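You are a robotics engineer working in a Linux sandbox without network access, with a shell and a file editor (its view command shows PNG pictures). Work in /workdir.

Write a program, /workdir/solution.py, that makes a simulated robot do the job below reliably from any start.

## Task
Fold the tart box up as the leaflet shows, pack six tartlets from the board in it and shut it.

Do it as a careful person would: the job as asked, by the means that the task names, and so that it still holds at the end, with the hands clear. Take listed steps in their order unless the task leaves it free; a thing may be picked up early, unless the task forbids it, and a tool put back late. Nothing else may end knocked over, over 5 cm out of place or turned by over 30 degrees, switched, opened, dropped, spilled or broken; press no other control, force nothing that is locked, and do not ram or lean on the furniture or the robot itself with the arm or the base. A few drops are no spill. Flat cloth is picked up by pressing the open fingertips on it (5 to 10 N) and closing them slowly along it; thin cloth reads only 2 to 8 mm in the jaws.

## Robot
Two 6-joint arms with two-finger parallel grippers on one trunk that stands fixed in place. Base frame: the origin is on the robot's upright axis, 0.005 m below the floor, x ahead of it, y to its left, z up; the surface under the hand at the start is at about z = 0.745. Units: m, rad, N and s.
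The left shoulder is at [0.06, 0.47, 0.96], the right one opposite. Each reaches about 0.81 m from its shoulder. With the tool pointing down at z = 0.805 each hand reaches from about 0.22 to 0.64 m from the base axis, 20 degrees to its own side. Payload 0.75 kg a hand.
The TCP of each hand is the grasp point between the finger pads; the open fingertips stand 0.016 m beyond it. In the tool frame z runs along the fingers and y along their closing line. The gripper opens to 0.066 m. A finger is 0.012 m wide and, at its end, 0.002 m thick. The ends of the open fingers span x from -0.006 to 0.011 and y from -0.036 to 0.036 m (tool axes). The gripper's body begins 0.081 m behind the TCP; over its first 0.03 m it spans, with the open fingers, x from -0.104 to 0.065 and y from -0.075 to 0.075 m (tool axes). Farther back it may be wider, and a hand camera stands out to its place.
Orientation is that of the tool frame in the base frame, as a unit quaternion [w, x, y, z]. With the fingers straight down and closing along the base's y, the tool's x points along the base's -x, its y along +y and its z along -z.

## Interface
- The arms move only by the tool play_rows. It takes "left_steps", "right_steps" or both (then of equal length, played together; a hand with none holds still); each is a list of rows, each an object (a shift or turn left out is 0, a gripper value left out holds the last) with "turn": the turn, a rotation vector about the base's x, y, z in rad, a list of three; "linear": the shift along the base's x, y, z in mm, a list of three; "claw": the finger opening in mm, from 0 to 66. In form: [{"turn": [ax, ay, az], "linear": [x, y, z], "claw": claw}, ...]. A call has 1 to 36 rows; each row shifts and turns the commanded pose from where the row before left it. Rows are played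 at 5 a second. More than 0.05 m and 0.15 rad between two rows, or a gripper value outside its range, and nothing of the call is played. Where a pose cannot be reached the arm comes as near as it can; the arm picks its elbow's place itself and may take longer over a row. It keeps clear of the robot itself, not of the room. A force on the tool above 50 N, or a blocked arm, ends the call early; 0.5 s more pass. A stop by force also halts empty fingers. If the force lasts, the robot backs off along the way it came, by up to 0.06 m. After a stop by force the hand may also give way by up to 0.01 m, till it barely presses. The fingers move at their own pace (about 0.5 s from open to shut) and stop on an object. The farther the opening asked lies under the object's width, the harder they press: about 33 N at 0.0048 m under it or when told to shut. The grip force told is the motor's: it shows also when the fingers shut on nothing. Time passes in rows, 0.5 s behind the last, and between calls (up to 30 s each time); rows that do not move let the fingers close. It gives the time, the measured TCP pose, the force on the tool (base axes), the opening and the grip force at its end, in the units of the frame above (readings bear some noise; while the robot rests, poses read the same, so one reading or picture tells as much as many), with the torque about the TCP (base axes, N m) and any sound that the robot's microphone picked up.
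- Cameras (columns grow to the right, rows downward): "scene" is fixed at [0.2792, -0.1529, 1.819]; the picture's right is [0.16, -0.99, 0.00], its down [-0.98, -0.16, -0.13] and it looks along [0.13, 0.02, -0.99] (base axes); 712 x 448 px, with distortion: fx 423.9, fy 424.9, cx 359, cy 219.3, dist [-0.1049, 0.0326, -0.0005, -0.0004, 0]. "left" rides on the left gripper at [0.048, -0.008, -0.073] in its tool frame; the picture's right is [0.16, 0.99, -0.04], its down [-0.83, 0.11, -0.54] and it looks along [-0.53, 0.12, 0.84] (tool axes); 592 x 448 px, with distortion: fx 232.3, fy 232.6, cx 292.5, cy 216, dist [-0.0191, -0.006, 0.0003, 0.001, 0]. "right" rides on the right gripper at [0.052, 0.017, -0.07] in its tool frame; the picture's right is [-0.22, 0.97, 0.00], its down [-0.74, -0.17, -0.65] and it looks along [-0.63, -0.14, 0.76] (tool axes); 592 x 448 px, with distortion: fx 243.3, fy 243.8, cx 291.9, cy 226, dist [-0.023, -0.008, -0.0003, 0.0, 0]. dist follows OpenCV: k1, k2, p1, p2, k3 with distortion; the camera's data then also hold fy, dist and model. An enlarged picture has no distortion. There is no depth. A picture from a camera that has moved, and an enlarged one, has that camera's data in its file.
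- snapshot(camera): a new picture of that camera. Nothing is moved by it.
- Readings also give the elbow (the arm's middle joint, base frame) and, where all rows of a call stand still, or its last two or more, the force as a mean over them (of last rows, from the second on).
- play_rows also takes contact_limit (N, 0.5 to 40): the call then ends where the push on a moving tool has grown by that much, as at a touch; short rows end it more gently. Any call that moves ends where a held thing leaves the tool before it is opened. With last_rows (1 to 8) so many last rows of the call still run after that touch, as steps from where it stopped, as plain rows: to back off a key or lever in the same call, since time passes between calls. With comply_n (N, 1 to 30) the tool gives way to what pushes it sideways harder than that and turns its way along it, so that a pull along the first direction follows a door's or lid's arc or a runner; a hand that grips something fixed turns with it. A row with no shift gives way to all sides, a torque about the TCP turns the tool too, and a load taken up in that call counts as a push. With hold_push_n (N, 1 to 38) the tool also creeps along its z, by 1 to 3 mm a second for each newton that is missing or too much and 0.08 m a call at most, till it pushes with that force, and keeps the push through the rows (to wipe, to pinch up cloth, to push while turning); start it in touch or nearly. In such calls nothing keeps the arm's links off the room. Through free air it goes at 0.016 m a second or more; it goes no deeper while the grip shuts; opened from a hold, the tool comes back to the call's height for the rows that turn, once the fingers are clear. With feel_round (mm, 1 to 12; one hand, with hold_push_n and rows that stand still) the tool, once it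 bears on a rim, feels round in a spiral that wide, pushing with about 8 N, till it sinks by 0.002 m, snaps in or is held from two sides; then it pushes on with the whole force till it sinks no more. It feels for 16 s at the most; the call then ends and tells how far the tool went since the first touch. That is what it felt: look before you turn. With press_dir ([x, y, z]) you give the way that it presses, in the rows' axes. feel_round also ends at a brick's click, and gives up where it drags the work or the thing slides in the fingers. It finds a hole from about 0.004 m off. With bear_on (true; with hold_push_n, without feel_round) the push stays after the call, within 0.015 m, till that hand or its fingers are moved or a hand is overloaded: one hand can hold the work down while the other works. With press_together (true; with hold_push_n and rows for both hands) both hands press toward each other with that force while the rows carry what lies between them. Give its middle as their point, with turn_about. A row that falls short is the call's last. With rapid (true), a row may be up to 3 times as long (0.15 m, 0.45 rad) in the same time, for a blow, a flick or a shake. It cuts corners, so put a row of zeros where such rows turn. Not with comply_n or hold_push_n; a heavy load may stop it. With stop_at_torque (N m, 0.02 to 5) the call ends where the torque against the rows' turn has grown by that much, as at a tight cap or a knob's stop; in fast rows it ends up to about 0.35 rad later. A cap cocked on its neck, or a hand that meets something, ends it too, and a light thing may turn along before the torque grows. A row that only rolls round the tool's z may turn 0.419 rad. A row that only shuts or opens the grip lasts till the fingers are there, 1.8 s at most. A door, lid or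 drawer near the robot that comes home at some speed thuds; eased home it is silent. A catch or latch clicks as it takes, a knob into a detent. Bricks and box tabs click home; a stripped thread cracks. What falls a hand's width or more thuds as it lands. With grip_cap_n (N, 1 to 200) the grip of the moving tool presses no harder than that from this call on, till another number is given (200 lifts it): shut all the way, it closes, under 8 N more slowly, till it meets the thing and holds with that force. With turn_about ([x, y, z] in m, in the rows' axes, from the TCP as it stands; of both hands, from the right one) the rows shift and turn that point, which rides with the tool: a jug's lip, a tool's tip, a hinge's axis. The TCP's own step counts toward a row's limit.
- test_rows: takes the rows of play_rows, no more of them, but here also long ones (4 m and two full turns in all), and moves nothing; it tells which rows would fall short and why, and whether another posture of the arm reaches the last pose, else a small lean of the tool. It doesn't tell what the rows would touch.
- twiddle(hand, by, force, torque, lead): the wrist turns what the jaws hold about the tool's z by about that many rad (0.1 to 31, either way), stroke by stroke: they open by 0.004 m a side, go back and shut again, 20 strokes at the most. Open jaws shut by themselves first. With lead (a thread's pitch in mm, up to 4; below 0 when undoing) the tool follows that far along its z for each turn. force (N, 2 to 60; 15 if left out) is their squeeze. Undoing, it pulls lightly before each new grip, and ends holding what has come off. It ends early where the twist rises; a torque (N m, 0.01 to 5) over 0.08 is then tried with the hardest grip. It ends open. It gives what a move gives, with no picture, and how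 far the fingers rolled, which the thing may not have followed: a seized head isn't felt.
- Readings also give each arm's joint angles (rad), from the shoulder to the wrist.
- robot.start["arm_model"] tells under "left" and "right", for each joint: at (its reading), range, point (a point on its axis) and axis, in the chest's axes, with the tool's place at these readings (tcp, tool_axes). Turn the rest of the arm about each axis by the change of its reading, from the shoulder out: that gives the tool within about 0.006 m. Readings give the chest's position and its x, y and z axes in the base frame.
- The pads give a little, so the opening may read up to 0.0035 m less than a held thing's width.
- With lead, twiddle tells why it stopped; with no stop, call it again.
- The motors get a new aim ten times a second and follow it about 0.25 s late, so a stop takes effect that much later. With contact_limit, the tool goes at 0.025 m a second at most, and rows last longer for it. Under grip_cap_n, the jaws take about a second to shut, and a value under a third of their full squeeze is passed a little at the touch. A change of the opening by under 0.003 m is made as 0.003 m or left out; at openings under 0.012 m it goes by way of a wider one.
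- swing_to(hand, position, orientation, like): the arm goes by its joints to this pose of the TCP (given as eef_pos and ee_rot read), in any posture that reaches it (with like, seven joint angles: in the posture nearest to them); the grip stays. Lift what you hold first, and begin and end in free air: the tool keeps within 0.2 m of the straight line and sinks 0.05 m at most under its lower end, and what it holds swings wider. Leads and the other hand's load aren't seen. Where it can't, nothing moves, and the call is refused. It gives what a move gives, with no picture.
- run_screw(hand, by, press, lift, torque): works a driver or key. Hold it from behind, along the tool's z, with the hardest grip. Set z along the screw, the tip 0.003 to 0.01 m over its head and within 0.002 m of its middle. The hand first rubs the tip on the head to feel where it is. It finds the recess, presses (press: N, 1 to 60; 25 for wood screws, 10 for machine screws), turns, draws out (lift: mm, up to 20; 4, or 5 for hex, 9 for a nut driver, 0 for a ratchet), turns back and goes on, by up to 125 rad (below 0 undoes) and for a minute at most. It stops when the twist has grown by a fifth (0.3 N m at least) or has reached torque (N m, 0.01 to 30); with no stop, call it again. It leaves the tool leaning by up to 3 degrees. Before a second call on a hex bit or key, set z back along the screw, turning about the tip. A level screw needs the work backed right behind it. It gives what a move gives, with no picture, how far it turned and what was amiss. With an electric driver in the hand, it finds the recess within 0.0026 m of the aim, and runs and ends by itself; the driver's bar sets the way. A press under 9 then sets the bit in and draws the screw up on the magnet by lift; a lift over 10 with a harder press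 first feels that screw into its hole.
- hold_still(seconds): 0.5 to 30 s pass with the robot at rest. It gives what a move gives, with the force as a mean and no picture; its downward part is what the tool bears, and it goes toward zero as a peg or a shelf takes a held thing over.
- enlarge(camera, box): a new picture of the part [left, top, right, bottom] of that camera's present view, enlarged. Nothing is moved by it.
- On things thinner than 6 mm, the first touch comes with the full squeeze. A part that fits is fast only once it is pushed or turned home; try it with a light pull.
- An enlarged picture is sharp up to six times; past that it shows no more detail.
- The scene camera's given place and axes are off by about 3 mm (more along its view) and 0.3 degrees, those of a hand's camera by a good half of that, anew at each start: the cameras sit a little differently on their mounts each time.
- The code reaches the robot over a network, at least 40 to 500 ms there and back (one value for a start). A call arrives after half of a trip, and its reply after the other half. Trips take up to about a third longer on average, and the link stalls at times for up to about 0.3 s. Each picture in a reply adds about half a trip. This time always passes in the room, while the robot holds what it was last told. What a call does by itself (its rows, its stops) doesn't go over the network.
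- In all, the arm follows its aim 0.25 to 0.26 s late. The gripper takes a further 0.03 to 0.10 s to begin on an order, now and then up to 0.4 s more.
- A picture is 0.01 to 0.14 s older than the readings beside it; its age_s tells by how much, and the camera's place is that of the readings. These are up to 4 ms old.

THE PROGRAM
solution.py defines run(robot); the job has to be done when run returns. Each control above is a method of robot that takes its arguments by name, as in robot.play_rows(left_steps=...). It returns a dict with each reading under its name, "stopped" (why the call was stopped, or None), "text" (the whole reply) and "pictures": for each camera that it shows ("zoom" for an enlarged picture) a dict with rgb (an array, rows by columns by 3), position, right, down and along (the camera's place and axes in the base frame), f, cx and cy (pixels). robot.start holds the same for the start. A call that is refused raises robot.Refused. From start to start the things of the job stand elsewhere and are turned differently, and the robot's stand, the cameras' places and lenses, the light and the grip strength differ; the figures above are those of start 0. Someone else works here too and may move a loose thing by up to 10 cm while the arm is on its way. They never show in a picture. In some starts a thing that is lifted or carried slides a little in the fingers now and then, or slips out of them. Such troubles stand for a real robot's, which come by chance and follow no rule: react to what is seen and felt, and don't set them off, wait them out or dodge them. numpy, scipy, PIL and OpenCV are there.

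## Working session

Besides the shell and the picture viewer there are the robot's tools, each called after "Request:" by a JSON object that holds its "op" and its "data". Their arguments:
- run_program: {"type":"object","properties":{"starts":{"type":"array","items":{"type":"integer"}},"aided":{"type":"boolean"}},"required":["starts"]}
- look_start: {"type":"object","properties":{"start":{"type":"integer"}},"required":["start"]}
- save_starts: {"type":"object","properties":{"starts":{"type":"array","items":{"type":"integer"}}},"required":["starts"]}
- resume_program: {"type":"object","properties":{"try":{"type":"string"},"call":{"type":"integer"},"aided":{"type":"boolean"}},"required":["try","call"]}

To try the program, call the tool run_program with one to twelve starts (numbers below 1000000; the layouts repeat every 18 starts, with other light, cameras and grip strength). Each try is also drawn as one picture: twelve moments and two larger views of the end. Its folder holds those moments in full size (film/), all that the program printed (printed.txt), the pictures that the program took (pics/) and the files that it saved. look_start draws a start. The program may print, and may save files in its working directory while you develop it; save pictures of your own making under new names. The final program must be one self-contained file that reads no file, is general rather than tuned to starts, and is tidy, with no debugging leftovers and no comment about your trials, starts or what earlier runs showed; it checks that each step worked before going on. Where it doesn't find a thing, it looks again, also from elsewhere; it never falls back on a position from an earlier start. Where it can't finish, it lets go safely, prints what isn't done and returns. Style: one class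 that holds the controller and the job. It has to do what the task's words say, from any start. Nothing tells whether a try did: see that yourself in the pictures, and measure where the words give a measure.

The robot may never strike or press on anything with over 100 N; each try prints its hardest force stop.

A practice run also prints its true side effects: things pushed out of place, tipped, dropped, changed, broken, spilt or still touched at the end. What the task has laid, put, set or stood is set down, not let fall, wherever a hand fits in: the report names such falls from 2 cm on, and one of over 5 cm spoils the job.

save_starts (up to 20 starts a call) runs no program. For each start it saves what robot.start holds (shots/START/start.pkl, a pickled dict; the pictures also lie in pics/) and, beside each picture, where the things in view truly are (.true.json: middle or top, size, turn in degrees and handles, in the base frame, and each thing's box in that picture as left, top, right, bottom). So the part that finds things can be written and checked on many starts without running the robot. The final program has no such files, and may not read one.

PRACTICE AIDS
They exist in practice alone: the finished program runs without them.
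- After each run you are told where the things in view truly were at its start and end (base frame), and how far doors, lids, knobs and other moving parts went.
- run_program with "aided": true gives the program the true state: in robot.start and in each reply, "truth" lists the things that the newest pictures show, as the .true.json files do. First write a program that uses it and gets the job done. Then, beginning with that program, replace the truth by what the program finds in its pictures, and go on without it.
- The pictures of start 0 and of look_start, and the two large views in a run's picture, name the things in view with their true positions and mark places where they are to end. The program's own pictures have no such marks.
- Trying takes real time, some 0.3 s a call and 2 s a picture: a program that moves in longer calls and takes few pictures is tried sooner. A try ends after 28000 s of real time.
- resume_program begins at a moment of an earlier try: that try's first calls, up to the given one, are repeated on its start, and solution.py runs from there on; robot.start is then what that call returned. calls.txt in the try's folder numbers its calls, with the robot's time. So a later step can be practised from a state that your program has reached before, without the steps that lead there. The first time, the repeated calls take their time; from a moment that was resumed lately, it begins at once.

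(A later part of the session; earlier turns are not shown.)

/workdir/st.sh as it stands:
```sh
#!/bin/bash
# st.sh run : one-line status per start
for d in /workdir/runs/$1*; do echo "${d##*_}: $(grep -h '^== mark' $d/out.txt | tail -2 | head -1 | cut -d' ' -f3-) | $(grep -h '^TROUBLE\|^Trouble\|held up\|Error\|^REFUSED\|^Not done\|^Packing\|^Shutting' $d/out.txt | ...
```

Request:
{"op": "run_program", "data": {"starts": [101,102,119,121,127,142,36,38,43,45,47,48], "aided": true}}

```text
start 101: the program ran to its end; ended at 1442 s after 567 calls; force stops 0; side effects: none; picture: runs/110_start101/film.png
truly, at the start (base frame, m): tart box middle [0.281, 0.369, 0.748], turned 6.0 degrees; tartlet middle [0.422, 0.06, 0.77], turned 175.0 degrees; tart box inside top [0.281, 0.371, 0.75], turned 6.0 degrees; tartlet middle [0.357, 0.06, 0.77], turned -124.0 degrees; tartlet middle [0.434, -0.024, 0.77], turned -164.0 degrees; tartlet middle [0.526, -0.032, 0.77], turned 154.0 degrees; tartlet middle [0.492, 0.055, 0.77], turned -32.0 degrees; tartlet middle [0.365, -0.023, 0.77], turned -73.0 degrees; tart box wall top middle [0.295, 0.233, 0.748], turned to -0.0 degrees (shut 90.0, open 0.0); tart box front wall middle [0.292, 0.26, 0.748], turned to -0.0 degrees (shut 90.0, open 0.0); tart box inner wall middle [0.297, 0.207, 0.748], turned to 0.0 degrees (shut 90.0, open 0.0); tart box right front ear middle [0.411, 0.27, 0.748], turned to -0.0 degrees (shut 90.0, open 0.0); board middle [0.432, 0.008, 0.753], turned -88.0 degrees; tart box right side middle [0.4, 0.381, 0.748], turned to 0.0 degrees (shut 90.0, open 0.0); box leaflet middle [0.6, 0.385, 0.88], turned -87.0 degrees; tart box back wall middle [0.27, 0.479, 0.748], turned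 to -0.0 degrees (shut 90.0, open 0.0)
truly, at the end (base frame, m): tart box middle [0.377, 0.191, 0.748], turned 1.0 degrees; tartlet middle [0.378, 0.162, 0.761], turned -74.0 degrees; tart box inside top [0.377, 0.193, 0.75], turned 1.0 degrees; tartlet middle [0.38, 0.224, 0.761], turned -143.0 degrees; tartlet middle [0.328, 0.16, 0.761], turned -149.0 degrees; tartlet middle [0.326, 0.223, 0.761], turned -176.0 degrees
truly, parts that move: tart box wall top turns from 90 (shut) to 0 (open) degrees: -0 at the start, -0.1 to 97.5 on the way, 80.6 at the end; tart box front wall turns from 90 (shut) to 0 (open) degrees: -0 at the start, -1.9 to 90.7 on the way, 89.5 at the end; tart box inner wall turns from 90 (shut) to 0 (open) degrees: 0 at the start, 0 to 109.7 on the way, 98.4 at the end; tart box right front ear turns from 90 (shut) to 0 (open) degrees: -0 at the start, -1.1 to 143.4 on the way, 89.6 at the end; tart box right side turns from 90 (shut) to 0 (open) degrees: 0 at the start, 0 to 111.9 on the way, 89 at the end; tart box back wall turns from 90 (shut) to 0 (open) degrees: -0 at the start, -1.7 to 90.5 on the way, 89.9 at the end; tart box lid flap turns from 90 (shut) to 0 (open) degrees: 0 at the start, 0 to 106.6 on the way, 89.4 at the end; tart box lid turns from 90 (shut) to 0 (open) degrees: 0 at the start, -1.1 to 90.8 on the way, 90.8 at the end

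start 102: the program ran to its end; ended at 769 s after 250 calls; force stops 0; side effects: none; picture: runs/110_start102/film.png
truly, at the start (base frame, m): tart box middle [0.401, 0.203, 0.748], turned 17.0 degrees; tartlet middle [0.444, -0.282, 0.769], turned -179.0 degrees; tart box inside top [0.4, 0.205, 0.75], turned 17.0 degrees; tartlet middle [0.501, -0.198, 0.769], turned -59.0 degrees; tartlet middle [0.411, -0.204, 0.769], turned -67.0 degrees; tartlet middle [0.58, -0.148, 0.769], turned 57.0 degrees; tartlet middle [0.498, -0.091, 0.769], turned -15.0 degrees; tartlet middle [0.424, -0.143, 0.769], turned 8.0 degrees; tart box left front ear middle [0.319, 0.06, 0.748], turned to -0.0 degrees (shut 90.0, open 0.0); tart box front wall middle [0.433, 0.098, 0.748], turned to -0.0 degrees (shut 90.0, open 0.0); tart box wall top middle [0.441, 0.072, 0.748], turned to -0.0 degrees (shut 90.0, open 0.0); tart box inner wall middle [0.449, 0.047, 0.748], turned to 0.0 degrees (shut 90.0, open 0.0); tart box left side middle [0.286, 0.168, 0.748], turned to 0.0 degrees (shut 90.0, open 0.0); tart box right front ear middle [0.549, 0.131, 0.748], turned to -0.0 degrees (shut 90.0, open 0.0); board middle [0.479, -0.18, 0.753], turned -45.0 degrees; tart box left back ear middle [0.254, 0.272, 0.748], turned to 0.0 degrees (shut 90.0, open 0.0)
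truly, at the end (base frame, m): tart box middle [0.379, 0.238, 0.748], turned 2.0 degrees; tartlet middle [0.444, -0.282, 0.769], turned -179.0 degrees; tart box inside top [0.378, 0.24, 0.75], turned 2.0 degrees; tartlet middle [0.501, -0.198, 0.769], turned -59.0 degrees; tartlet middle [0.411, -0.204, 0.769], turned -67.0 degrees; tartlet middle [0.58, -0.148, 0.769], turned 57.0 degrees; tartlet middle [0.498, -0.091, 0.769], turned -15.0 degrees; tartlet middle [0.424, -0.143, 0.769], turned 8.0 degrees; tart box left side middle [0.276, 0.235, 0.771], turned to 74.4 degrees (shut 90.0, open 0.0); tart box left back ear middle [0.272, 0.344, 0.771], turned to -1.0 degrees (shut 90.0, open 0.0); tart box left front ear middle [0.307, 0.15, 0.779], turned to 85.1 degrees (shut 90.0, open 0.0); tart box left lid wing middle [0.261, 0.453, 0.748], turned to 0.1 degrees (shut 90.0, open 0.0); tart box front wall middle [0.382, 0.128, 0.748], turned to 0.1 degrees (shut 90.0, open 0.0); tart box back wall middle [0.375, 0.348, 0.748], turned to -0.7 degrees (shut 90.0, open 0.0); tart box wall top middle [0.383, 0.101, 0.748], turned to -0.1 degrees (shut 90.0, open 0.0); tart box inner wall middle [0.384, 0.074, 0.748], turned to 0.1 degrees (shut 90.0, open 0.0)
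truly, parts that move: tart box left front ear turns from 90 (shut) to 0 (open) degrees: -0 at the start, -1.1 to 153.3 on the way, 85.1 at the end; tart box front wall turns from 90 (shut) to 0 (open) degrees: -0 at the start, -1.1 to 2.3 on the way, 0.1 at the end; tart box wall top turns from 90 (shut) to 0 (open) degrees: -0 at the start, -0.1 to 1.4 on the way, -0.1 at the end; tart box inner wall turns from 90 (shut) to 0 (open) degrees: 0 at the start, 0 to 1.2 on the way, 0.1 at the end; tart box left side turns from 90 (shut) to 0 (open) degrees: 0 at the start, 0 to 112.3 on the way, 74.4 at the end; tart box right front ear turns from 90 (shut) to 0 (open) degrees: -0 at the start, -6.5 to 157.9 on the way, 95.3 at the end; tart box left back ear turns from 90 (shut) to 0 (open) degrees: 0 at the start, -1.1 to 0 on the way, -1 at the end; tart box left lid wing turns from 90 (shut) to 0 (open) degrees: 0 at the start, 0 to 0.1 on the way, 0.1 at the end

start 119: the program ran to its end; ended at 1292 s after 519 calls; force stops 0; side effects: none; picture: runs/110_start119/film.png
truly, at the start (base frame, m): tart box middle [0.281, 0.369, 0.748], turned 6.0 degrees; tartlet middle [0.422, 0.06, 0.77], turned 175.0 degrees; tart box inside top [0.281, 0.371, 0.75], turned 6.0 degrees; tartlet middle [0.357, 0.06, 0.77], turned -124.0 degrees; tartlet middle [0.434, -0.024, 0.77], turned -164.0 degrees; tartlet middle [0.526, -0.032, 0.77], turned 154.0 degrees; tartlet middle [0.492, 0.055, 0.77], turned -32.0 degrees; tartlet middle [0.365, -0.023, 0.77], turned -73.0 degrees; box leaflet middle [0.6, 0.385, 0.88], turned -87.0 degrees; tart box right side middle [0.4, 0.381, 0.748], turned to 0.0 degrees (shut 90.0, open 0.0); tart box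 right back ear middle [0.389, 0.491, 0.748], turned to 0.0 degrees (shut 90.0, open 0.0); board middle [0.432, 0.008, 0.753], turned -88.0 degrees; tart box right front ear middle [0.411, 0.27, 0.748], turned to -0.0 degrees (shut 90.0, open 0.0); tart box back wall middle [0.27, 0.479, 0.748], turned to -0.0 degrees (shut 90.0, open 0.0); tart box front wall middle [0.292, 0.26, 0.748], turned to -0.0 degrees (shut 90.0, open 0.0); tart box right lid wing middle [0.368, 0.598, 0.748], turned to 0.0 degrees (shut 90.0, open 0.0)
truly, at the end (base frame, m): tart box middle [0.396, 0.197, 0.748], turned -1.0 degrees; tartlet middle [0.398, 0.17, 0.761], turned 177.0 degrees; tart box inside top [0.396, 0.198, 0.75], turned -1.0 degrees; tartlet middle [0.397, 0.232, 0.761], turned -124.0 degrees; tartlet middle [0.452, 0.168, 0.761], turned -71.0 degrees; tartlet middle [0.454, 0.23, 0.761], turned -32.0 degrees; tartlet middle [0.348, 0.168, 0.761], turned -147.0 degrees; tartlet middle [0.346, 0.227, 0.761], turned -173.0 degrees; tart box left lid wing middle [0.307, 0.306, 0.868], turned to 93.5 degrees (shut 90.0, open 0.0); tart box lid flap middle [0.398, 0.314, 0.956], turned to 58.3 degrees (shut 90.0, open 0.0); tart box lid middle [0.398, 0.323, 0.863], turned to 39.6 degrees (shut 90.0, open 0.0); tart box left back ear middle [0.327, 0.281, 0.772], turned to 89.2 degrees (shut 90.0, open 0.0)
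truly, parts that move: tart box right side turns from 90 (shut) to 0 (open) degrees: 0 at the start, 0 to 111.8 on the way, 89.4 at the end; tart box right back ear turns from 90 (shut) to 0 (open) degrees: 0 at the start, -1.1 to 89.6 on the way, 89.4 at the end; tart box right front ear turns from 90 (shut) to 0 (open) degrees: -0 at the start, -1.1 to 142.2 on the way, 89.6 at the end; tart box back wall turns from 90 (shut) to 0 (open) degrees: -0 at the start, -1.8 to 90.5 on the way, 85 at the end; tart box front wall turns from 90 (shut) to 0 (open) degrees: -0 at the start, -0 to 91.4 on the way, 89.4 at the end; tart box right lid wing turns from 90 (shut) to 0 (open) degrees: 0 at the start, 0 to 172 on the way, 93 at the end; tart box lid flap turns from 90 (shut) to 0 (open) degrees: 0 at the start, 0 to 111.2 on the way, 58.3 at the end; tart box lid turns from 90 (shut) to 0 (open) degrees: 0 at the start, -1.1 to 72.5 on the way, 39.6 at the end

start 121: the program ran to its end; ended at 1241 s after 522 calls; force stops 0; side effects: none; picture: runs/110_start121/film.png
truly, at the start (base frame, m): tart box middle [0.41, 0.185, 0.734], turned 2.0 degrees; tartlet middle [0.46, -0.077, 0.755], turned -155.0 degrees; tart box inside top [0.41, 0.186, 0.736], turned 2.0 degrees; tartlet middle [0.536, -0.173, 0.755], turned 121.0 degrees; tartlet middle [0.547, -0.06, 0.755], turned 45.0 degrees; tartlet middle [0.446, -0.147, 0.755], turned -62.0 degrees; tartlet middle [0.377, -0.162, 0.755], turned -76.0 degrees; tartlet middle [0.396, -0.04, 0.755], turned -115.0 degrees; board middle [0.462, -0.109, 0.739], turned -98.0 degrees; tart box inner wall middle [0.416, 0.021, 0.734], turned to 0.0 degrees (shut 90.0, open 0.0); tart box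 wall top middle [0.415, 0.048, 0.734], turned to -0.0 degrees (shut 90.0, open 0.0); tart box front wall middle [0.414, 0.075, 0.734], turned to -0.0 degrees (shut 90.0, open 0.0); tart box left front ear middle [0.294, 0.068, 0.734], turned to -0.0 degrees (shut 90.0, open 0.0); tart box left side middle [0.29, 0.18, 0.734], turned to 0.0 degrees (shut 90.0, open 0.0); tart box right front ear middle [0.534, 0.077, 0.734], turned to -0.0 degrees (shut 90.0, open 0.0); tart box left back ear middle [0.286, 0.29, 0.734], turned to 0.0 degrees (shut 90.0, open 0.0)
truly, at the end (base frame, m): tart box middle [0.381, 0.105, 0.734], turned 3.0 degrees; tartlet middle [0.389, 0.074, 0.746], turned -70.0 degrees; tart box inside top [0.381, 0.106, 0.736], turned 3.0 degrees; tartlet middle [0.379, 0.137, 0.746], turned -109.0 degrees; tartlet middle [0.438, 0.081, 0.746], turned -46.0 degrees; tartlet middle [0.433, 0.146, 0.746], turned -47.0 degrees; tartlet middle [0.328, 0.074, 0.746], turned 123.0 degrees; tartlet middle [0.324, 0.135, 0.746], turned 46.0 degrees; tart box left front ear middle [0.319, 0.017, 0.758], turned to 89.6 degrees (shut 90.0, open 0.0); tart box wall top middle [0.386, 0.021, 0.781], turned to 93.1 degrees (shut 90.0, open 0.0)
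truly, parts that move: tart box inner wall turns from 90 (shut) to 0 (open) degrees: 0 at the start, -0.4 to 110.1 on the way, 86.1 at the end; tart box wall top turns from 90 (shut) to 0 (open) degrees: -0 at the start, -0.8 to 97.7 on the way, 93.1 at the end; tart box front wall turns from 90 (shut) to 0 (open) degrees: -0 at the start, -4.5 to 90.8 on the way, 89.4 at the end; tart box left front ear turns from 90 (shut) to 0 (open) degrees: -0 at the start, -2.4 to 154.8 on the way, 89.6 at the end; tart box left side turns from 90 (shut) to 0 (open) degrees: 0 at the start, 0 to 111 on the way, 89.6 at the end; tart box right front ear turns from 90 (shut) to 0 (open) degrees: -0 at the start, -1.1 to 152.9 on the way, 89.6 at the end; tart box left back ear turns from 90 (shut) to 0 (open) degrees: 0 at the start, -2.6 to 90.3 on the way, 90.1 at the end; tart box lid flap turns from 90 (shut) to 0 (open) degrees: 0 at the start, 0 to 115.9 on the way, 86.6 at the end

start 127: the program ran to its end; ended at 1344 s after 487 calls; force stops 0; side effects: none; picture: runs/110_start127/film.png
truly, at the start (base frame, m): tart box middle [0.391, 0.235, 0.742], turned 10.0 degrees; tartlet middle [0.488, -0.198, 0.763], turned -54.0 degrees; tart box inside top [0.391, 0.237, 0.743], turned 10.0 degrees; tartlet middle [0.394, -0.262, 0.763], turned 91.0 degrees; tartlet middle [0.463, -0.292, 0.763], turned -55.0 degrees; tartlet middle [0.383, -0.202, 0.763], turned 24.0 degrees; tartlet middle [0.312, -0.253, 0.763], turned -78.0 degrees; tartlet middle [0.317, -0.185, 0.763], turned 72.0 degrees; board middle [0.388, -0.228, 0.746], turned 83.0 degrees; tart box inner wall middle [0.419, 0.074, 0.742], turned to 0.0 degrees (shut 90.0,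 open 0.0); tart box wall top middle [0.415, 0.1, 0.742], turned to -0.0 degrees (shut 90.0, open 0.0); tart box left front ear middle [0.292, 0.104, 0.742], turned to -0.0 degrees (shut 90.0, open 0.0); tart box front wall middle [0.41, 0.126, 0.742], turned to -0.0 degrees (shut 90.0, open 0.0); tart box left side middle [0.273, 0.215, 0.742], turned to 0.0 degrees (shut 90.0, open 0.0); tart box right front ear middle [0.529, 0.145, 0.742], turned to -0.0 degrees (shut 90.0, open 0.0); box leaflet middle [0.676, 0.135, 0.873], turned -89.0 degrees
truly, at the end (base frame, m): tart box middle [0.395, -0.038, 0.742], turned -1.0 degrees; board middle [0.388, -0.228, 0.746], turned 83.0 degrees
truly, parts that move: tart box inner wall turns from 90 (shut) to 0 (open) degrees: 0 at the start, 0 to 109.8 on the way, 84.8 at the end; tart box wall top turns from 90 (shut) to 0 (open) degrees: -0 at the start, -0 to 97.5 on the way, 94.3 at the end; tart box left front ear turns from 90 (shut) to 0 (open) degrees: -0 at the start, -1 to 152.3 on the way, 89.6 at the end; tart box front wall turns from 90 (shut) to 0 (open) degrees: -0 at the start, -3 to 91 on the way, 89.4 at the end; tart box left side turns from 90 (shut) to 0 (open) degrees: 0 at the start, 0 to 110.5 on the way, 89.7 at the end; tart box right front ear turns from 90 (shut) to 0 (open) degrees: -0 at the start, -2.8 to 153.7 on the way, 89.6 at the end; tart box lid flap turns from 90 (shut) to 0 (open) degrees: 0 at the start, 0 to 114.1 on the way, 86.2 at the end; tart box left lid wing turns from 90 (shut) to 0 (open) degrees: 0 at the start, 0 to 172 on the way, 93.3 at the end

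start 142: the program ran to its end; ended at 1917 s after 751 calls; force stops 1, the hardest at 56 N; side effects: none; picture: runs/110_start142/film.png
truly, at the start (base frame, m): tart box middle [0.372, 0.431, 0.75], turned -5.0 degrees; tartlet middle [0.435, -0.114, 0.771], turned -11.0 degrees; tart box inside top [0.372, 0.433, 0.752], turned -5.0 degrees; tartlet middle [0.513, -0.052, 0.771], turned 74.0 degrees; tartlet middle [0.328, -0.144, 0.771], turned -139.0 degrees; tartlet middle [0.299, -0.076, 0.771], turned 89.0 degrees; tartlet middle [0.463, 0.014, 0.771], turned -50.0 degrees; tartlet middle [0.399, -0.009, 0.771], turned -6.0 degrees; tart box inner wall middle [0.358, 0.268, 0.75], turned to 0.0 degrees (shut 90.0, open 0.0); tart box wall top middle [0.36, 0.294, 0.75], turned to -0.0 degrees (shut 90.0, open 0.0); tart box front wall middle [0.362, 0.321, 0.75], turned to -0.0 degrees (shut 90.0, open 0.0); board middle [0.41, -0.069, 0.755], turned -65.0 degrees; tart box left front ear middle [0.243, 0.329, 0.75], turned to -0.0 degrees (shut 90.0, open 0.0); tart box right front ear middle [0.482, 0.309, 0.75], turned to -0.0 degrees (shut 90.0, open 0.0); tart box left side middle [0.252, 0.441, 0.75], turned to 0.0 degrees (shut 90.0, open 0.0); tart box right side middle [0.491, 0.421, 0.75], turned to 0.0 degrees (shut 90.0, open 0.0)
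truly, at the end (base frame, m): tart box middle [0.312, 0.235, 0.75], turned 10.0 degrees; tartlet middle [0.321, 0.205, 0.762], turned -176.0 degrees; tart box inside top [0.312, 0.237, 0.752], turned 10.0 degrees; tartlet middle [0.311, 0.262, 0.762], turned 109.0 degrees; tartlet middle [0.371, 0.206, 0.762], turned -12.0 degrees; tartlet middle [0.36, 0.267, 0.762], turned 123.0 degrees; tartlet middle [0.264, 0.199, 0.762], turned -14.0 degrees; tartlet middle [0.249, 0.258, 0.762], turned -34.0 degrees; tart box left side middle [0.217, 0.219, 0.774], turned to 89.7 degrees (shut 90.0, open 0.0); tart box left back ear middle [0.229, 0.305, 0.774], turned to 90.8 degrees (shut 90.0, open 0.0); tart box left front ear middle [0.26, 0.142, 0.774], turned to 89.6 degrees (shut 90.0, open 0.0); tart box left lid wing middle [0.186, 0.429, 0.781], turned to 93.1 degrees (shut 90.0, open 0.0); tart box wall top middle [0.326, 0.153, 0.797], turned to 94.7 degrees (shut 90.0, open 0.0); tart box inner wall middle [0.325, 0.157, 0.774], turned to 84.4 degrees (shut 90.0, open 0.0); tart box back wall middle [0.294, 0.34, 0.764], turned to 34.8 degrees (shut 90.0, open 0.0); tart box front wall middle [0.327, 0.15, 0.774], turned to 89.4 degrees (shut 90.0, open 0.0)
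truly, parts that move: tart box inner wall turns from 90 (shut) to 0 (open) degrees: 0 at the start, -2.1 to 108.8 on the way, 84.4 at the end; tart box wall top turns from 90 (shut) to 0 (open) degrees: -0 at the start, -0.1 to 97.3 on the way, 94.7 at the end; tart box front wall turns from 90 (shut) to 0 (open) degrees: -0 at the start, -5.7 to 90.6 on the way, 89.4 at the end; tart box left front ear turns from 90 (shut) to 0 (open) degrees: -0 at the start, -1.1 to 126.5 on the way, 89.6 at the end; tart box right front ear turns from 90 (shut) to 0 (open) degrees: -0 at the start, -1.1 to 149.1 on the way, 89.6 at the end; tart box left side turns from 90 (shut) to 0 (open) degrees: 0 at the start, 0 to 112.3 on the way, 89.7 at the end; tart box right side turns from 90 (shut) to 0 (open) degrees: 0 at the start, 0 to 113.8 on the way, 89.9 at the end; tart box back wall turns from 90 (shut) to 0 (open) degrees: -0 at the start, -1.7 to 41.8 on the way, 34.8 at the end

start 36: the program ran to its end; ended at 542 s after 209 calls; force stops 0; side effects: none; picture: runs/110_start36/film.png
truly, at the start (base frame, m): tart box middle [0.489, 0.026, 0.746], turned 1.0 degrees; tartlet middle [0.425, -0.313, 0.768], turned 105.0 degrees; tart box inside top [0.489, 0.028, 0.748], turned 1.0 degrees; tartlet middle [0.349, -0.245, 0.768], turned 62.0 degrees; tartlet middle [0.51, -0.229, 0.768], turned 155.0 degrees; tartlet middle [0.356, -0.321, 0.768], turned 125.0 degrees; tartlet middle [0.518, -0.314, 0.768], turned 135.0 degrees; tartlet middle [0.426, -0.248, 0.768], turned 60.0 degrees; tart box left side middle [0.369, 0.024, 0.746], turned to 0.0 degrees (shut 90.0, open 0.0); tart box left back ear middle [0.366, 0.133, 0.746],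 turned to 0.0 degrees (shut 90.0, open 0.0); tart box left front ear middle [0.372, -0.089, 0.746], turned to -0.0 degrees (shut 90.0, open 0.0); board middle [0.438, -0.294, 0.751], turned 87.0 degrees; tart box back wall middle [0.486, 0.137, 0.746], turned to -0.0 degrees (shut 90.0, open 0.0); tart box front wall middle [0.491, -0.084, 0.746], turned to -0.0 degrees (shut 90.0, open 0.0); tart box left lid wing middle [0.374, 0.242, 0.746], turned to 0.0 degrees (shut 90.0, open 0.0); tart box wall top middle [0.492, -0.111, 0.746], turned to -0.0 degrees (shut 90.0, open 0.0)
truly, at the end (base frame, m): tart box middle [0.363, 0.2, 0.746], turned -18.0 degrees; tartlet middle [0.425, -0.313, 0.768], turned 105.0 degrees; tart box inside top [0.363, 0.202, 0.748], turned -18.0 degrees; tartlet middle [0.349, -0.245, 0.768], turned 62.0 degrees; tartlet middle [0.51, -0.229, 0.768], turned 155.0 degrees; tartlet middle [0.356, -0.321, 0.768], turned 125.0 degrees; tartlet middle [0.518, -0.314, 0.768], turned 135.0 degrees; tartlet middle [0.426, -0.248, 0.768], turned 60.0 degrees; tart box left side middle [0.266, 0.231, 0.769], turned to 76.1 degrees (shut 90.0, open 0.0); tart box left front ear middle [0.265, 0.139, 0.776], turned to 80.9 degrees (shut 90.0, open 0.0); tart box left back ear middle [0.299, 0.336, 0.769], turned to -1.1 degrees (shut 90.0, open 0.0); tart box front wall middle [0.329, 0.095, 0.746], turned to -0.0 degrees (shut 90.0, open 0.0); tart box wall top middle [0.321, 0.069, 0.746], turned to 0.6 degrees (shut 90.0, open 0.0); tart box inner wall middle [0.313, 0.044, 0.747], turned to 0.4 degrees (shut 90.0, open 0.0); board middle [0.438, -0.294, 0.751], turned 87.0 degrees; tart box back wall middle [0.397, 0.305, 0.746], turned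 to 0.0 degrees (shut 90.0, open 0.0)
truly, parts that move: tart box left side turns from 90 (shut) to 0 (open) degrees: 0 at the start, 0 to 133.2 on the way, 76.1 at the end; tart box left back ear turns from 90 (shut) to 0 (open) degrees: 0 at the start, -1.1 to 0 on the way, -1.1 at the end; tart box left front ear turns from 90 (shut) to 0 (open) degrees: -0 at the start, -1.1 to 151.8 on the way, 80.9 at the end; tart box back wall turns from 90 (shut) to 0 (open) degrees: -0 at the start, -0.1 to 0.6 on the way, 0 at the end; tart box front wall turns from 90 (shut) to 0 (open) degrees: -0 at the start, -2.5 to 0.6 on the way, -0 at the end; tart box left lid wing turns from 90 (shut) to 0 (open) degrees: 0 at the start, 0 to 0 on the way, 0 at the end; tart box wall top turns from 90 (shut) to 0 (open) degrees: -0 at the start, -0.1 to 0.9 on the way, 0.6 at the end; tart box lid turns from 90 (shut) to 0 (open) degrees: 0 at the start, -0.3 to 0.1 on the way, 0 at the end

start 38: the program ran to its end; ended at 1417 s after 509 calls; force stops 0; side effects: none; picture: runs/110_start38/film.png
truly, at the start (base frame, m): tart box middle [0.428, 0.078, 0.745], turned -5.0 degrees; tartlet middle [0.351, -0.295, 0.766], turned 111.0 degrees; tart box inside top [0.428, 0.08, 0.747], turned -5.0 degrees; tartlet middle [0.441, -0.307, 0.766], turned 89.0 degrees; tartlet middle [0.535, -0.261, 0.766], turned 10.0 degrees; tartlet middle [0.457, -0.24, 0.766], turned 149.0 degrees; tartlet middle [0.39, -0.235, 0.766], turned -42.0 degrees; tartlet middle [0.519, -0.362, 0.766], turned 107.0 degrees; tart box left front ear middle [0.298, -0.022, 0.745], turned to -0.0 degrees (shut 90.0, open 0.0); tart box left side middle [0.308, 0.09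, 0.745], turned to 0.0 degrees (shut 90.0, open 0.0); tart box front wall middle [0.417, -0.031, 0.745], turned to -0.0 degrees (shut 90.0, open 0.0); tart box wall top middle [0.415, -0.058, 0.745], turned to -0.0 degrees (shut 90.0, open 0.0); tart box inner wall middle [0.412, -0.084, 0.745], turned to 0.0 degrees (shut 90.0, open 0.0); tart box left back ear middle [0.318, 0.199, 0.745], turned to 0.0 degrees (shut 90.0, open 0.0); board middle [0.453, -0.285, 0.75], turned -110.0 degrees; tart box right front ear middle [0.537, -0.045, 0.745], turned to -0.0 degrees (shut 90.0, open 0.0)
truly, at the end (base frame, m): tart box middle [0.37, -0.051, 0.745], turned -1.0 degrees; tart box inside top [0.37, -0.05, 0.747], turned -1.0 degrees; board middle [0.453, -0.285, 0.75], turned -110.0 degrees
truly, parts that move: tart box left front ear turns from 90 (shut) to 0 (open) degrees: -0 at the start, -1.1 to 143.6 on the way, 89.6 at the end; tart box left side turns from 90 (shut) to 0 (open) degrees: 0 at the start, 0 to 107.5 on the way, 89.3 at the end; tart box front wall turns from 90 (shut) to 0 (open) degrees: -0 at the start, -1.1 to 89.9 on the way, 89.4 at the end; tart box wall top turns from 90 (shut) to 0 (open) degrees: -0 at the start, -0.1 to 94.8 on the way, 91.4 at the end; tart box inner wall turns from 90 (shut) to 0 (open) degrees: 0 at the start, 0 to 108 on the way, 87.7 at the end; tart box left back ear turns from 90 (shut) to 0 (open) degrees: 0 at the start, -1.1 to 91.5 on the way, 90.5 at the end; tart box right front ear turns from 90 (shut) to 0 (open) degrees: -0 at the start, -5.3 to 150.7 on the way, 89.6 at the end; tart box lid flap turns from 90 (shut) to 0 (open) degrees: 0 at the start, 0 to 116.7 on the way, 86.2 at the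 end

start 43: the program ran to its end; ended at 1093 s after 424 calls; force stops 0; side effects: none; picture: runs/110_start43/film.png
truly, at the start (base frame, m): tart box middle [0.356, 0.135, 0.743], turned 5.0 degrees; tartlet middle [0.381, -0.291, 0.764], turned -103.0 degrees; tart box inside top [0.356, 0.137, 0.744], turned 5.0 degrees; tartlet middle [0.534, -0.231, 0.764], turned -83.0 degrees; tartlet middle [0.431, -0.163, 0.764], turned -135.0 degrees; tartlet middle [0.375, -0.195, 0.764], turned -61.0 degrees; tartlet middle [0.47, -0.267, 0.764], turned 67.0 degrees; tartlet middle [0.526, -0.128, 0.764], turned 96.0 degrees; tart box front wall middle [0.365, 0.025, 0.743], turned to -0.0 degrees (shut 90.0, open 0.0); tart box wall top middle [0.367, -0.001, 0.743], turned to -0.0 degrees (shut 90.0, open 0.0); tart box left side middle [0.236, 0.126, 0.743], turned to 0.0 degrees (shut 90.0, open 0.0); tart box inner wall middle [0.369, -0.028, 0.743], turned to 0.0 degrees (shut 90.0, open 0.0); tart box left front ear middle [0.246, 0.014, 0.743], turned to -0.0 degrees (shut 90.0, open 0.0); tart box right side middle [0.476, 0.145, 0.743], turned to 0.0 degrees (shut 90.0, open 0.0); tart box right front ear middle [0.485, 0.033, 0.743], turned to -0.0 degrees (shut 90.0, open 0.0); tart box back wall middle [0.347, 0.245, 0.743], turned to -0.0 degrees (shut 90.0, open 0.0)
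truly, at the end (base frame, m): tart box middle [0.362, -0.024, 0.743], turned -1.0 degrees; tart box inside top [0.362, -0.022, 0.744], turned -1.0 degrees
truly, parts that move: tart box front wall turns from 90 (shut) to 0 (open) degrees: -0 at the start, -2.9 to 90.5 on the way, 89.4 at the end; tart box wall top turns from 90 (shut) to 0 (open) degrees: -0 at the start, -0.1 to 97.4 on the way, 91.8 at the end; tart box left side turns from 90 (shut) to 0 (open) degrees: 0 at the start, 0 to 111 on the way, 89.4 at the end; tart box inner wall turns from 90 (shut) to 0 (open) degrees: 0 at the start, 0 to 109.3 on the way, 87.3 at the end; tart box left front ear turns from 90 (shut) to 0 (open) degrees: -0 at the start, -1 to 153.8 on the way, 89.6 at the end; tart box right side turns from 90 (shut) to 0 (open) degrees: 0 at the start, 0 to 116.4 on the way, 89.4 at the end; tart box right front ear turns from 90 (shut) to 0 (open) degrees: -0 at the start, -1.1 to 143.1 on the way, 89.6 at the end; tart box back wall turns from 90 (shut) to 0 (open) degrees: -0 at the start, -1.7 to 90.5 on the way, 90.5 at the end

start 45: the program ran to its end; ended at 1334 s after 531 calls; force stops 0; side effects: none; picture: runs/110_start45/film.png
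truly, at the start (base frame, m): tart box middle [0.326, 0.29, 0.748], turned 47.0 degrees; tartlet middle [0.468, -0.172, 0.77], turned -65.0 degrees; tart box inside top [0.325, 0.291, 0.75], turned 47.0 degrees; tartlet middle [0.392, -0.136, 0.77], turned -102.0 degrees; tartlet middle [0.35, 0.015, 0.77], turned 51.0 degrees; tartlet middle [0.444, 0.023, 0.77], turned 145.0 degrees; tartlet middle [0.36, -0.053, 0.77], turned -118.0 degrees; tartlet middle [0.455, -0.051, 0.77], turned -67.0 degrees; tart box front wall middle [0.407, 0.214, 0.748], turned to -0.0 degrees (shut 90.0, open 0.0); tart box wall top middle [0.427, 0.196, 0.748], turned to -0.0 degrees (shut 90.0, open 0.0); tart box inner wall middle [0.446, 0.178, 0.748], turned to 0.0 degrees (shut 90.0, open 0.0); tart box left front ear middle [0.327, 0.125, 0.748], turned to -0.0 degrees (shut 90.0, open 0.0); tart box left side middle [0.245, 0.201, 0.748], turned to 0.0 degrees (shut 90.0, open 0.0); tart box right front ear middle [0.49, 0.301, 0.748], turned to -0.0 degrees (shut 90.0, open 0.0); tart box right side middle [0.408, 0.378, 0.748], turned to 0.0 degrees (shut 90.0, open 0.0); board middle [0.42, -0.068, 0.753], turned -177.0 degrees
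truly, at the end (base frame, m): tart box middle [0.377, 0.14, 0.748], turned 2.0 degrees; tartlet middle [0.379, 0.176, 0.761], turned 82.0 degrees; tartlet middle [0.437, 0.112, 0.761], turned -104.0 degrees; tartlet middle [0.438, 0.177, 0.761], turned -71.0 degrees; tartlet middle [0.323, 0.109, 0.761], turned -43.0 degrees; tartlet middle [0.325, 0.175, 0.761], turned -6.0 degrees
truly, parts that move: tart box front wall turns from 90 (shut) to 0 (open) degrees: -0 at the start, -3.7 to 90.5 on the way, 89.4 at the end; tart box wall top turns from 90 (shut) to 0 (open) degrees: -0 at the start, -0.8 to 97.7 on the way, 94.5 at the end; tart box inner wall turns from 90 (shut) to 0 (open) degrees: 0 at the start, -0.4 to 109.5 on the way, 84.6 at the end; tart box left front ear turns from 90 (shut) to 0 (open) degrees: -0 at the start, -1.1 to 153.3 on the way, 89.6 at the end; tart box left side turns from 90 (shut) to 0 (open) degrees: 0 at the start, 0 to 112.1 on the way, 89.8 at the end; tart box right front ear turns from 90 (shut) to 0 (open) degrees: -0 at the start, -1 to 152.5 on the way, 89.6 at the end; tart box right side turns from 90 (shut) to 0 (open) degrees: 0 at the start, 0 to 111.1 on the way, 89.7 at the end; tart box right lid wing turns from 90 (shut) to 0 (open) degrees: 0 at the start, 0 to 172 on the way, 93.4 at the end

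start 47: the program ran to its end; ended at 1165 s after 463 calls; force stops 0; side effects: none; picture: runs/110_start47/film.png
truly, at the start (base frame, m): tart box middle [0.281, 0.369, 0.748], turned 6.0 degrees; tartlet middle [0.422, 0.06, 0.77], turned 175.0 degrees; tart box inside top [0.281, 0.371, 0.75], turned 6.0 degrees; tartlet middle [0.357, 0.06, 0.77], turned -124.0 degrees; tartlet middle [0.434, -0.024, 0.77], turned -164.0 degrees; tartlet middle [0.526, -0.032, 0.77], turned 154.0 degrees; tartlet middle [0.492, 0.055, 0.77], turned -32.0 degrees; tartlet middle [0.365, -0.023, 0.77], turned -73.0 degrees; board middle [0.432, 0.008, 0.753], turned -88.0 degrees; tart box right side middle [0.4, 0.381, 0.748], turned to 0.0 degrees (shut 90.0, open 0.0); tart box right front ear middle [0.411, 0.27, 0.748], turned to -0.0 degrees (shut 90.0, open 0.0); box leaflet middle [0.6, 0.385, 0.88], turned -87.0 degrees; tart box front wall middle [0.292, 0.26, 0.748], turned to -0.0 degrees (shut 90.0, open 0.0); tart box wall top middle [0.295, 0.233, 0.748], turned to -0.0 degrees (shut 90.0, open 0.0); tart box inner wall middle [0.297, 0.207, 0.748], turned to 0.0 degrees (shut 90.0, open 0.0); tart box right back ear middle [0.389, 0.491, 0.748], turned to 0.0 degrees (shut 90.0, open 0.0)
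truly, at the end (base frame, m): tart box middle [0.387, 0.177, 0.748], turned 1.0 degrees; tartlet middle [0.383, 0.148, 0.761], turned -78.0 degrees; tart box inside top [0.387, 0.179, 0.75], turned 1.0 degrees; tartlet middle [0.445, 0.211, 0.761], turned -125.0 degrees; tartlet middle [0.333, 0.144, 0.761], turned -50.0 degrees; tartlet middle [0.333, 0.209, 0.761], turned -177.0 degrees
truly, parts that move: tart box right side turns from 90 (shut) to 0 (open) degrees: 0 at the start, 0 to 112.3 on the way, 89.1 at the end; tart box right front ear turns from 90 (shut) to 0 (open) degrees: -0 at the start, -1.1 to 141 on the way, 89.6 at the end; tart box front wall turns from 90 (shut) to 0 (open) degrees: -0 at the start, -2.1 to 91.3 on the way, 89.4 at the end; tart box wall top turns from 90 (shut) to 0 (open) degrees: -0 at the start, -0.2 to 98.3 on the way, 83.5 at the end; tart box inner wall turns from 90 (shut) to 0 (open) degrees: 0 at the start, 0 to 109.6 on the way, 95.6 at the end; tart box right back ear turns from 90 (shut) to 0 (open) degrees: 0 at the start, -1.2 to 90 on the way, 89.5 at the end; tart box lid flap turns from 90 (shut) to 0 (open) degrees: 0 at the start, 0 to 120.5 on the way, 87.9 at the end; tart box lid turns from 90 (shut) to 0 (open) degrees: 0 at the start, -1.2 to 91.6 on the way, 91.5 at the end

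start 48: the program ran to its end; ended at 1143 s after 419 calls; force stops 0; side effects: none; picture: runs/110_start48/film.png
truly, at the start (base frame, m): tart box middle [0.401, 0.203, 0.748], turned 17.0 degrees; tartlet middle [0.444, -0.282, 0.769], turned -179.0 degrees; tart box inside top [0.4, 0.205, 0.75], turned 17.0 degrees; tartlet middle [0.501, -0.198, 0.769], turned -59.0 degrees; tartlet middle [0.411, -0.204, 0.769], turned -67.0 degrees; tartlet middle [0.58, -0.148, 0.769], turned 57.0 degrees; tartlet middle [0.498, -0.091, 0.769], turned -15.0 degrees; tartlet middle [0.424, -0.144, 0.769], turned 8.0 degrees; tart box left front ear middle [0.319, 0.06, 0.748], turned to -0.0 degrees (shut 90.0, open 0.0); tart box left side middle [0.286, 0.168, 0.748], turned to 0.0 degrees (shut 90.0, open 0.0); tart box front wall middle [0.433, 0.098, 0.748], turned to -0.0 degrees (shut 90.0, open 0.0); tart box wall top middle [0.441, 0.072, 0.748], turned to -0.0 degrees (shut 90.0, open 0.0); tart box inner wall middle [0.449, 0.047, 0.748], turned to 0.0 degrees (shut 90.0, open 0.0); tart box left back ear middle [0.254, 0.272, 0.748], turned to 0.0 degrees (shut 90.0, open 0.0); board middle [0.479, -0.18, 0.753], turned -45.0 degrees; tart box back wall middle [0.368, 0.308, 0.748], turned to -0.0 degrees (shut 90.0, open 0.0)
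truly, at the end (base frame, m): tart box middle [0.372, 0.027, 0.748], turned 5.0 degrees; tart box inside top [0.372, 0.029, 0.75], turned 5.0 degrees
truly, parts that move: tart box left front ear turns from 90 (shut) to 0 (open) degrees: -0 at the start, -5.2 to 153.2 on the way, 89.6 at the end; tart box left side turns from 90 (shut) to 0 (open) degrees: 0 at the start, 0 to 111.9 on the way, 89.6 at the end; tart box front wall turns from 90 (shut) to 0 (open) degrees: -0 at the start, -0.4 to 90.6 on the way, 89.4 at the end; tart box wall top turns from 90 (shut) to 0 (open) degrees: -0 at the start, -0.1 to 97.1 on the way, 93.7 at the end; tart box inner wall turns from 90 (shut) to 0 (open) degrees: 0 at the start, 0 to 109.5 on the way, 85.4 at the end; tart box left back ear turns from 90 (shut) to 0 (open) degrees: 0 at the start, -5.3 to 90.2 on the way, 90.1 at the end; tart box back wall turns from 90 (shut) to 0 (open) degrees: -0 at the start, -1.6 to 90.5 on the way, 90.5 at the end; tart box lid flap turns from 90 (shut) to 0 (open) degrees: 0 at the start, 0 to 120 on the way, 85.8 at the end
```

```bash
cd /workdir; ./st.sh 110; for s in 101 102 119 121 127 142 36 38 43 45 47 48; do echo -n "$s: "; grep -h '^edge' runs/110_start$s/out.txt | awk '{printf "%s %d/%s; ",$2,$3,$4}'; echo; done
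```

```text
start101: shut 567 t=1442 |  1 Trouble shutting the lid: the left arm can't follow that way;
start102: sides 103 t=243 |  3 Trouble folding the front ears: the right front ear won't stay folded; 1 Not done ears;
start119: packed 461 t=1123 |  3 Trouble shutting the lid: the left arm can't reach there; 1 Not done shut;
start121: shut 522 t=1241 | 
start127: shut 487 t=1343 |  1 Trouble folding the sides: the right side won't stay folded;
start142: packed 677 t=1711 |  1 Trouble folding the front ears: the left front ear won't stay folded; 1 Trouble folding the front wall: stopped in row 13 (left hand): the force on the tool passed its limit at 56 N; 1 Trouble shutting the lid: stopped in row 5 (left hand): the arm was blocked; 1 The left hand is held up: stopped in row 8 (left hand): the arm was blocked; 1 Trouble shutting the lid: stopped in row 18 (left hand): the arm was blocked; 1 Trouble shutting the lid: the lid springs open; 1 Not done shut;
start36: ears 153 t=440 |  3 Trouble folding the front wall: the left arm can't reach there; 1 Not done front;
start38: shut 509 t=1416 |  1 Trouble folding the right side: the right side won't come up;
start43: shut 424 t=1093 | 
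start45: shut 531 t=1334 | 
start47: shut 463 t=1165 | 
start48: shut 419 t=1142 | 
101: rs 89/0.006; rs 9/0.02; rs 59/0.213; rs 76/0.061; ls 81/0.009; ls 120/0.006; ls 49/0.127; ls 74/0.214; lfe 77/0.211; rfe 81/0.212; lbe 91/0.211; rbe 90/0.203; rlw 85/0.005; rlw -5/0.014; rlw 34/0.1; rlw 72/0.044; rlw 72/0.227; rlw 95/0.142; llw 83/0.007; llw 82/0.007; llw 82/0.008; llw 37/0.063; llw 71/0.25; llw 70/0.147; llw 95/0.175; lf 115/0.006; lf 38/0.061; 
102: ls 38/0.003; ls 55/0.069; ls 75/0.081; rs 40/0.003; rs 35/0.002; rs 44/0.023; rs 80/0.13; rs 84/0.049; lfe 82/0.024; lfe 73/0.018; lfe 85/0.038; rfe 82/0.015; rfe 86/0.018; rfe 89/0.017; rfe 84/0.011; rfe 91/0.021; rfe 87/0.013; rfe 69/0.012; rfe 89/0.021; rfe 91/0.017; 
119: rs 85/0.002; rs -3/0.007; rs 52/0.087; rs 74/0.07; ls 42/0.002; ls 53/0.076; ls 73/0.187; lfe 76/0.119; rfe 78/0.111; lbe 92/0.094; rbe 91/0.102; rlw 97/0.002; rlw 42/0.031; rlw 76/0.048; rlw 75/0.129; rlw 95/0.092; llw 73/0.002; llw 59/0.081; llw 78/0.155; llw 77/0.096; llw 94/0.13; lf 43/0.002; lf 58/0.079; 
121: rs 88/0.004; rs 57/0.117; rs 74/0.106; ls 84/0.003; ls 59/0.1; ls 75/0.089; lfe 80/0.065; rfe 80/0.054; lbe 93/0.038; rbe 92/0.043; rlw 78/0.003; rlw 38/0.066; rlw 71/0.092; rlw 69/0.153; rlw 96/0.132; llw 84/0.003; llw 61/0.087; llw 76/0.141; llw 77/0.116; llw 94/0.136; lf 64/0.003; lf 61/0.097; 
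127: ls 81/0.004; ls 57/0.159; ls 73/0.196; rs 87/0.003; rs 56/0.189; rs 78/0.013; rs 75/0.243; rs -1/0.022; rs 79/0.248; rs 84/0.028; rs 81/0.245; rs -2/0.032; rs 83/0.253; rs -2/0.032; rs 83/0.252; rs 86/0.032; lfe 79/0.103; rfe 82/0.114; lbe 93/0.056; rbe 90/0.063; rlw 115/0.003; rlw 60/0.213; rlw 79/0.035; rlw 74/0.248; rlw 97/0.087; llw 83/0.003; llw 62/0.136; llw 94/0.143; lf 69/0.003; lf 62/0.176; 
142: ls 30/0.004; ls 54/0.108; ls 73/0.121; rs 86/0.004; rs 59/0.128; rs -2/0.022; rs 73/0.148; rs 79/0.039; lfe 71/0.024; lfe 73/0.028; lfe 72/0.025; lfe 71/0.028; lfe 73/0.027; lfe 75/0.03; rfe 82/0.034; lbe 88/0.035; rbe 87/0.054; rlw 93/0.004; rlw 64/0.123; rlw 95/0.067; llw 85/0.004; llw 46/0.075; llw 70/0.13; llw 71/0.136; llw 94/0.08; lf 38/0.004; lf 37/0.089; 
36: ls 82/0.008; ls 36/0.029; ls 69/0.101; ls 76/0.195; rs 90/0.006; rs 48/0.166; rs -4/0.019; rs 73/0.178; rs 80/0.029; rs 77/0.181; rs 82/0.036; lfe 83/0.08; rfe 81/0.057; 
38: ls 60/0.003; ls 57/0.044; ls 74/0.099; rs 91/0.004; rs 92/0.004; rs 92/0.004; rs 91/0.004; rs 92/0.004; rs 44/0.012; rs 44/0.025; rs 82/0.083; rs 82/0.124; lfe 5/0.089; lfe 78/0.112; rfe 81/0.101; lbe 93/0.142; rbe 91/0.156; rlw 90/0.003; rlw 45/0.028; rlw 77/0.112; rlw 81/0.081; rlw 97/0.15; llw 29/0.003; llw 60/0.046; llw 83/0.116; llw 76/0.06; llw 100/0.141; lf 115/0.003; lf 73/0.063; 
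43: rs 41/0.004; rs 59/0.121; rs 74/0.147; ls 81/0.004; ls 59/0.089; ls 77/0.201; lfe 82/0.153; rfe 81/0.138; lbe 90/0.116; rbe 89/0.128; rlw 121/0.003; rlw 71/0.148; rlw 95/0.173; llw 103/0.002; llw 68/0.081; llw 96/0.194; lf 40/0.004; lf 66/0.102; 
45: rs 38/0.005; rs 60/0.143; rs 74/0.129; ls 83/0.007; ls 59/0.128; ls 76/0.158; lfe 82/0.167; rfe 82/0.127; lbe 91/0.168; rbe 90/0.187; rlw 92/0.006; rlw 65/0.149; rlw 95/0.189; llw 104/0.005; llw 55/0.103; llw 77/0.222; llw 77/0.154; llw 95/0.194; lf 124/0.005; lf 65/0.158; 
47: rs 39/0.002; rs 53/0.141; rs 75/0.165; ls 67/0.002; ls 57/0.13; ls 74/0.191; lfe 76/0.179; rfe 79/0.168; lbe 91/0.196; rbe 90/0.193; rlw 28/0.002; rlw 64/0.195; rlw 96/0.171; llw 63/0.002; llw 62/0.112; llw 96/0.212; lf 42/0.003; lf 64/0.165; 
48: rs 86/0.003; rs 59/0.225; rs 75/0.146; ls 81/0.003; ls 59/0.194; ls 75/0.221; lfe 83/0.213; rfe 83/0.169; lbe 90/0.151; rbe 89/0.16; rlw 73/0.002; rlw 63/0.243; rlw 95/0.201; llw 125/0.002; llw 64/0.191; llw 97/0.214; lf 100/0.003; lf 64/0.241; 
```

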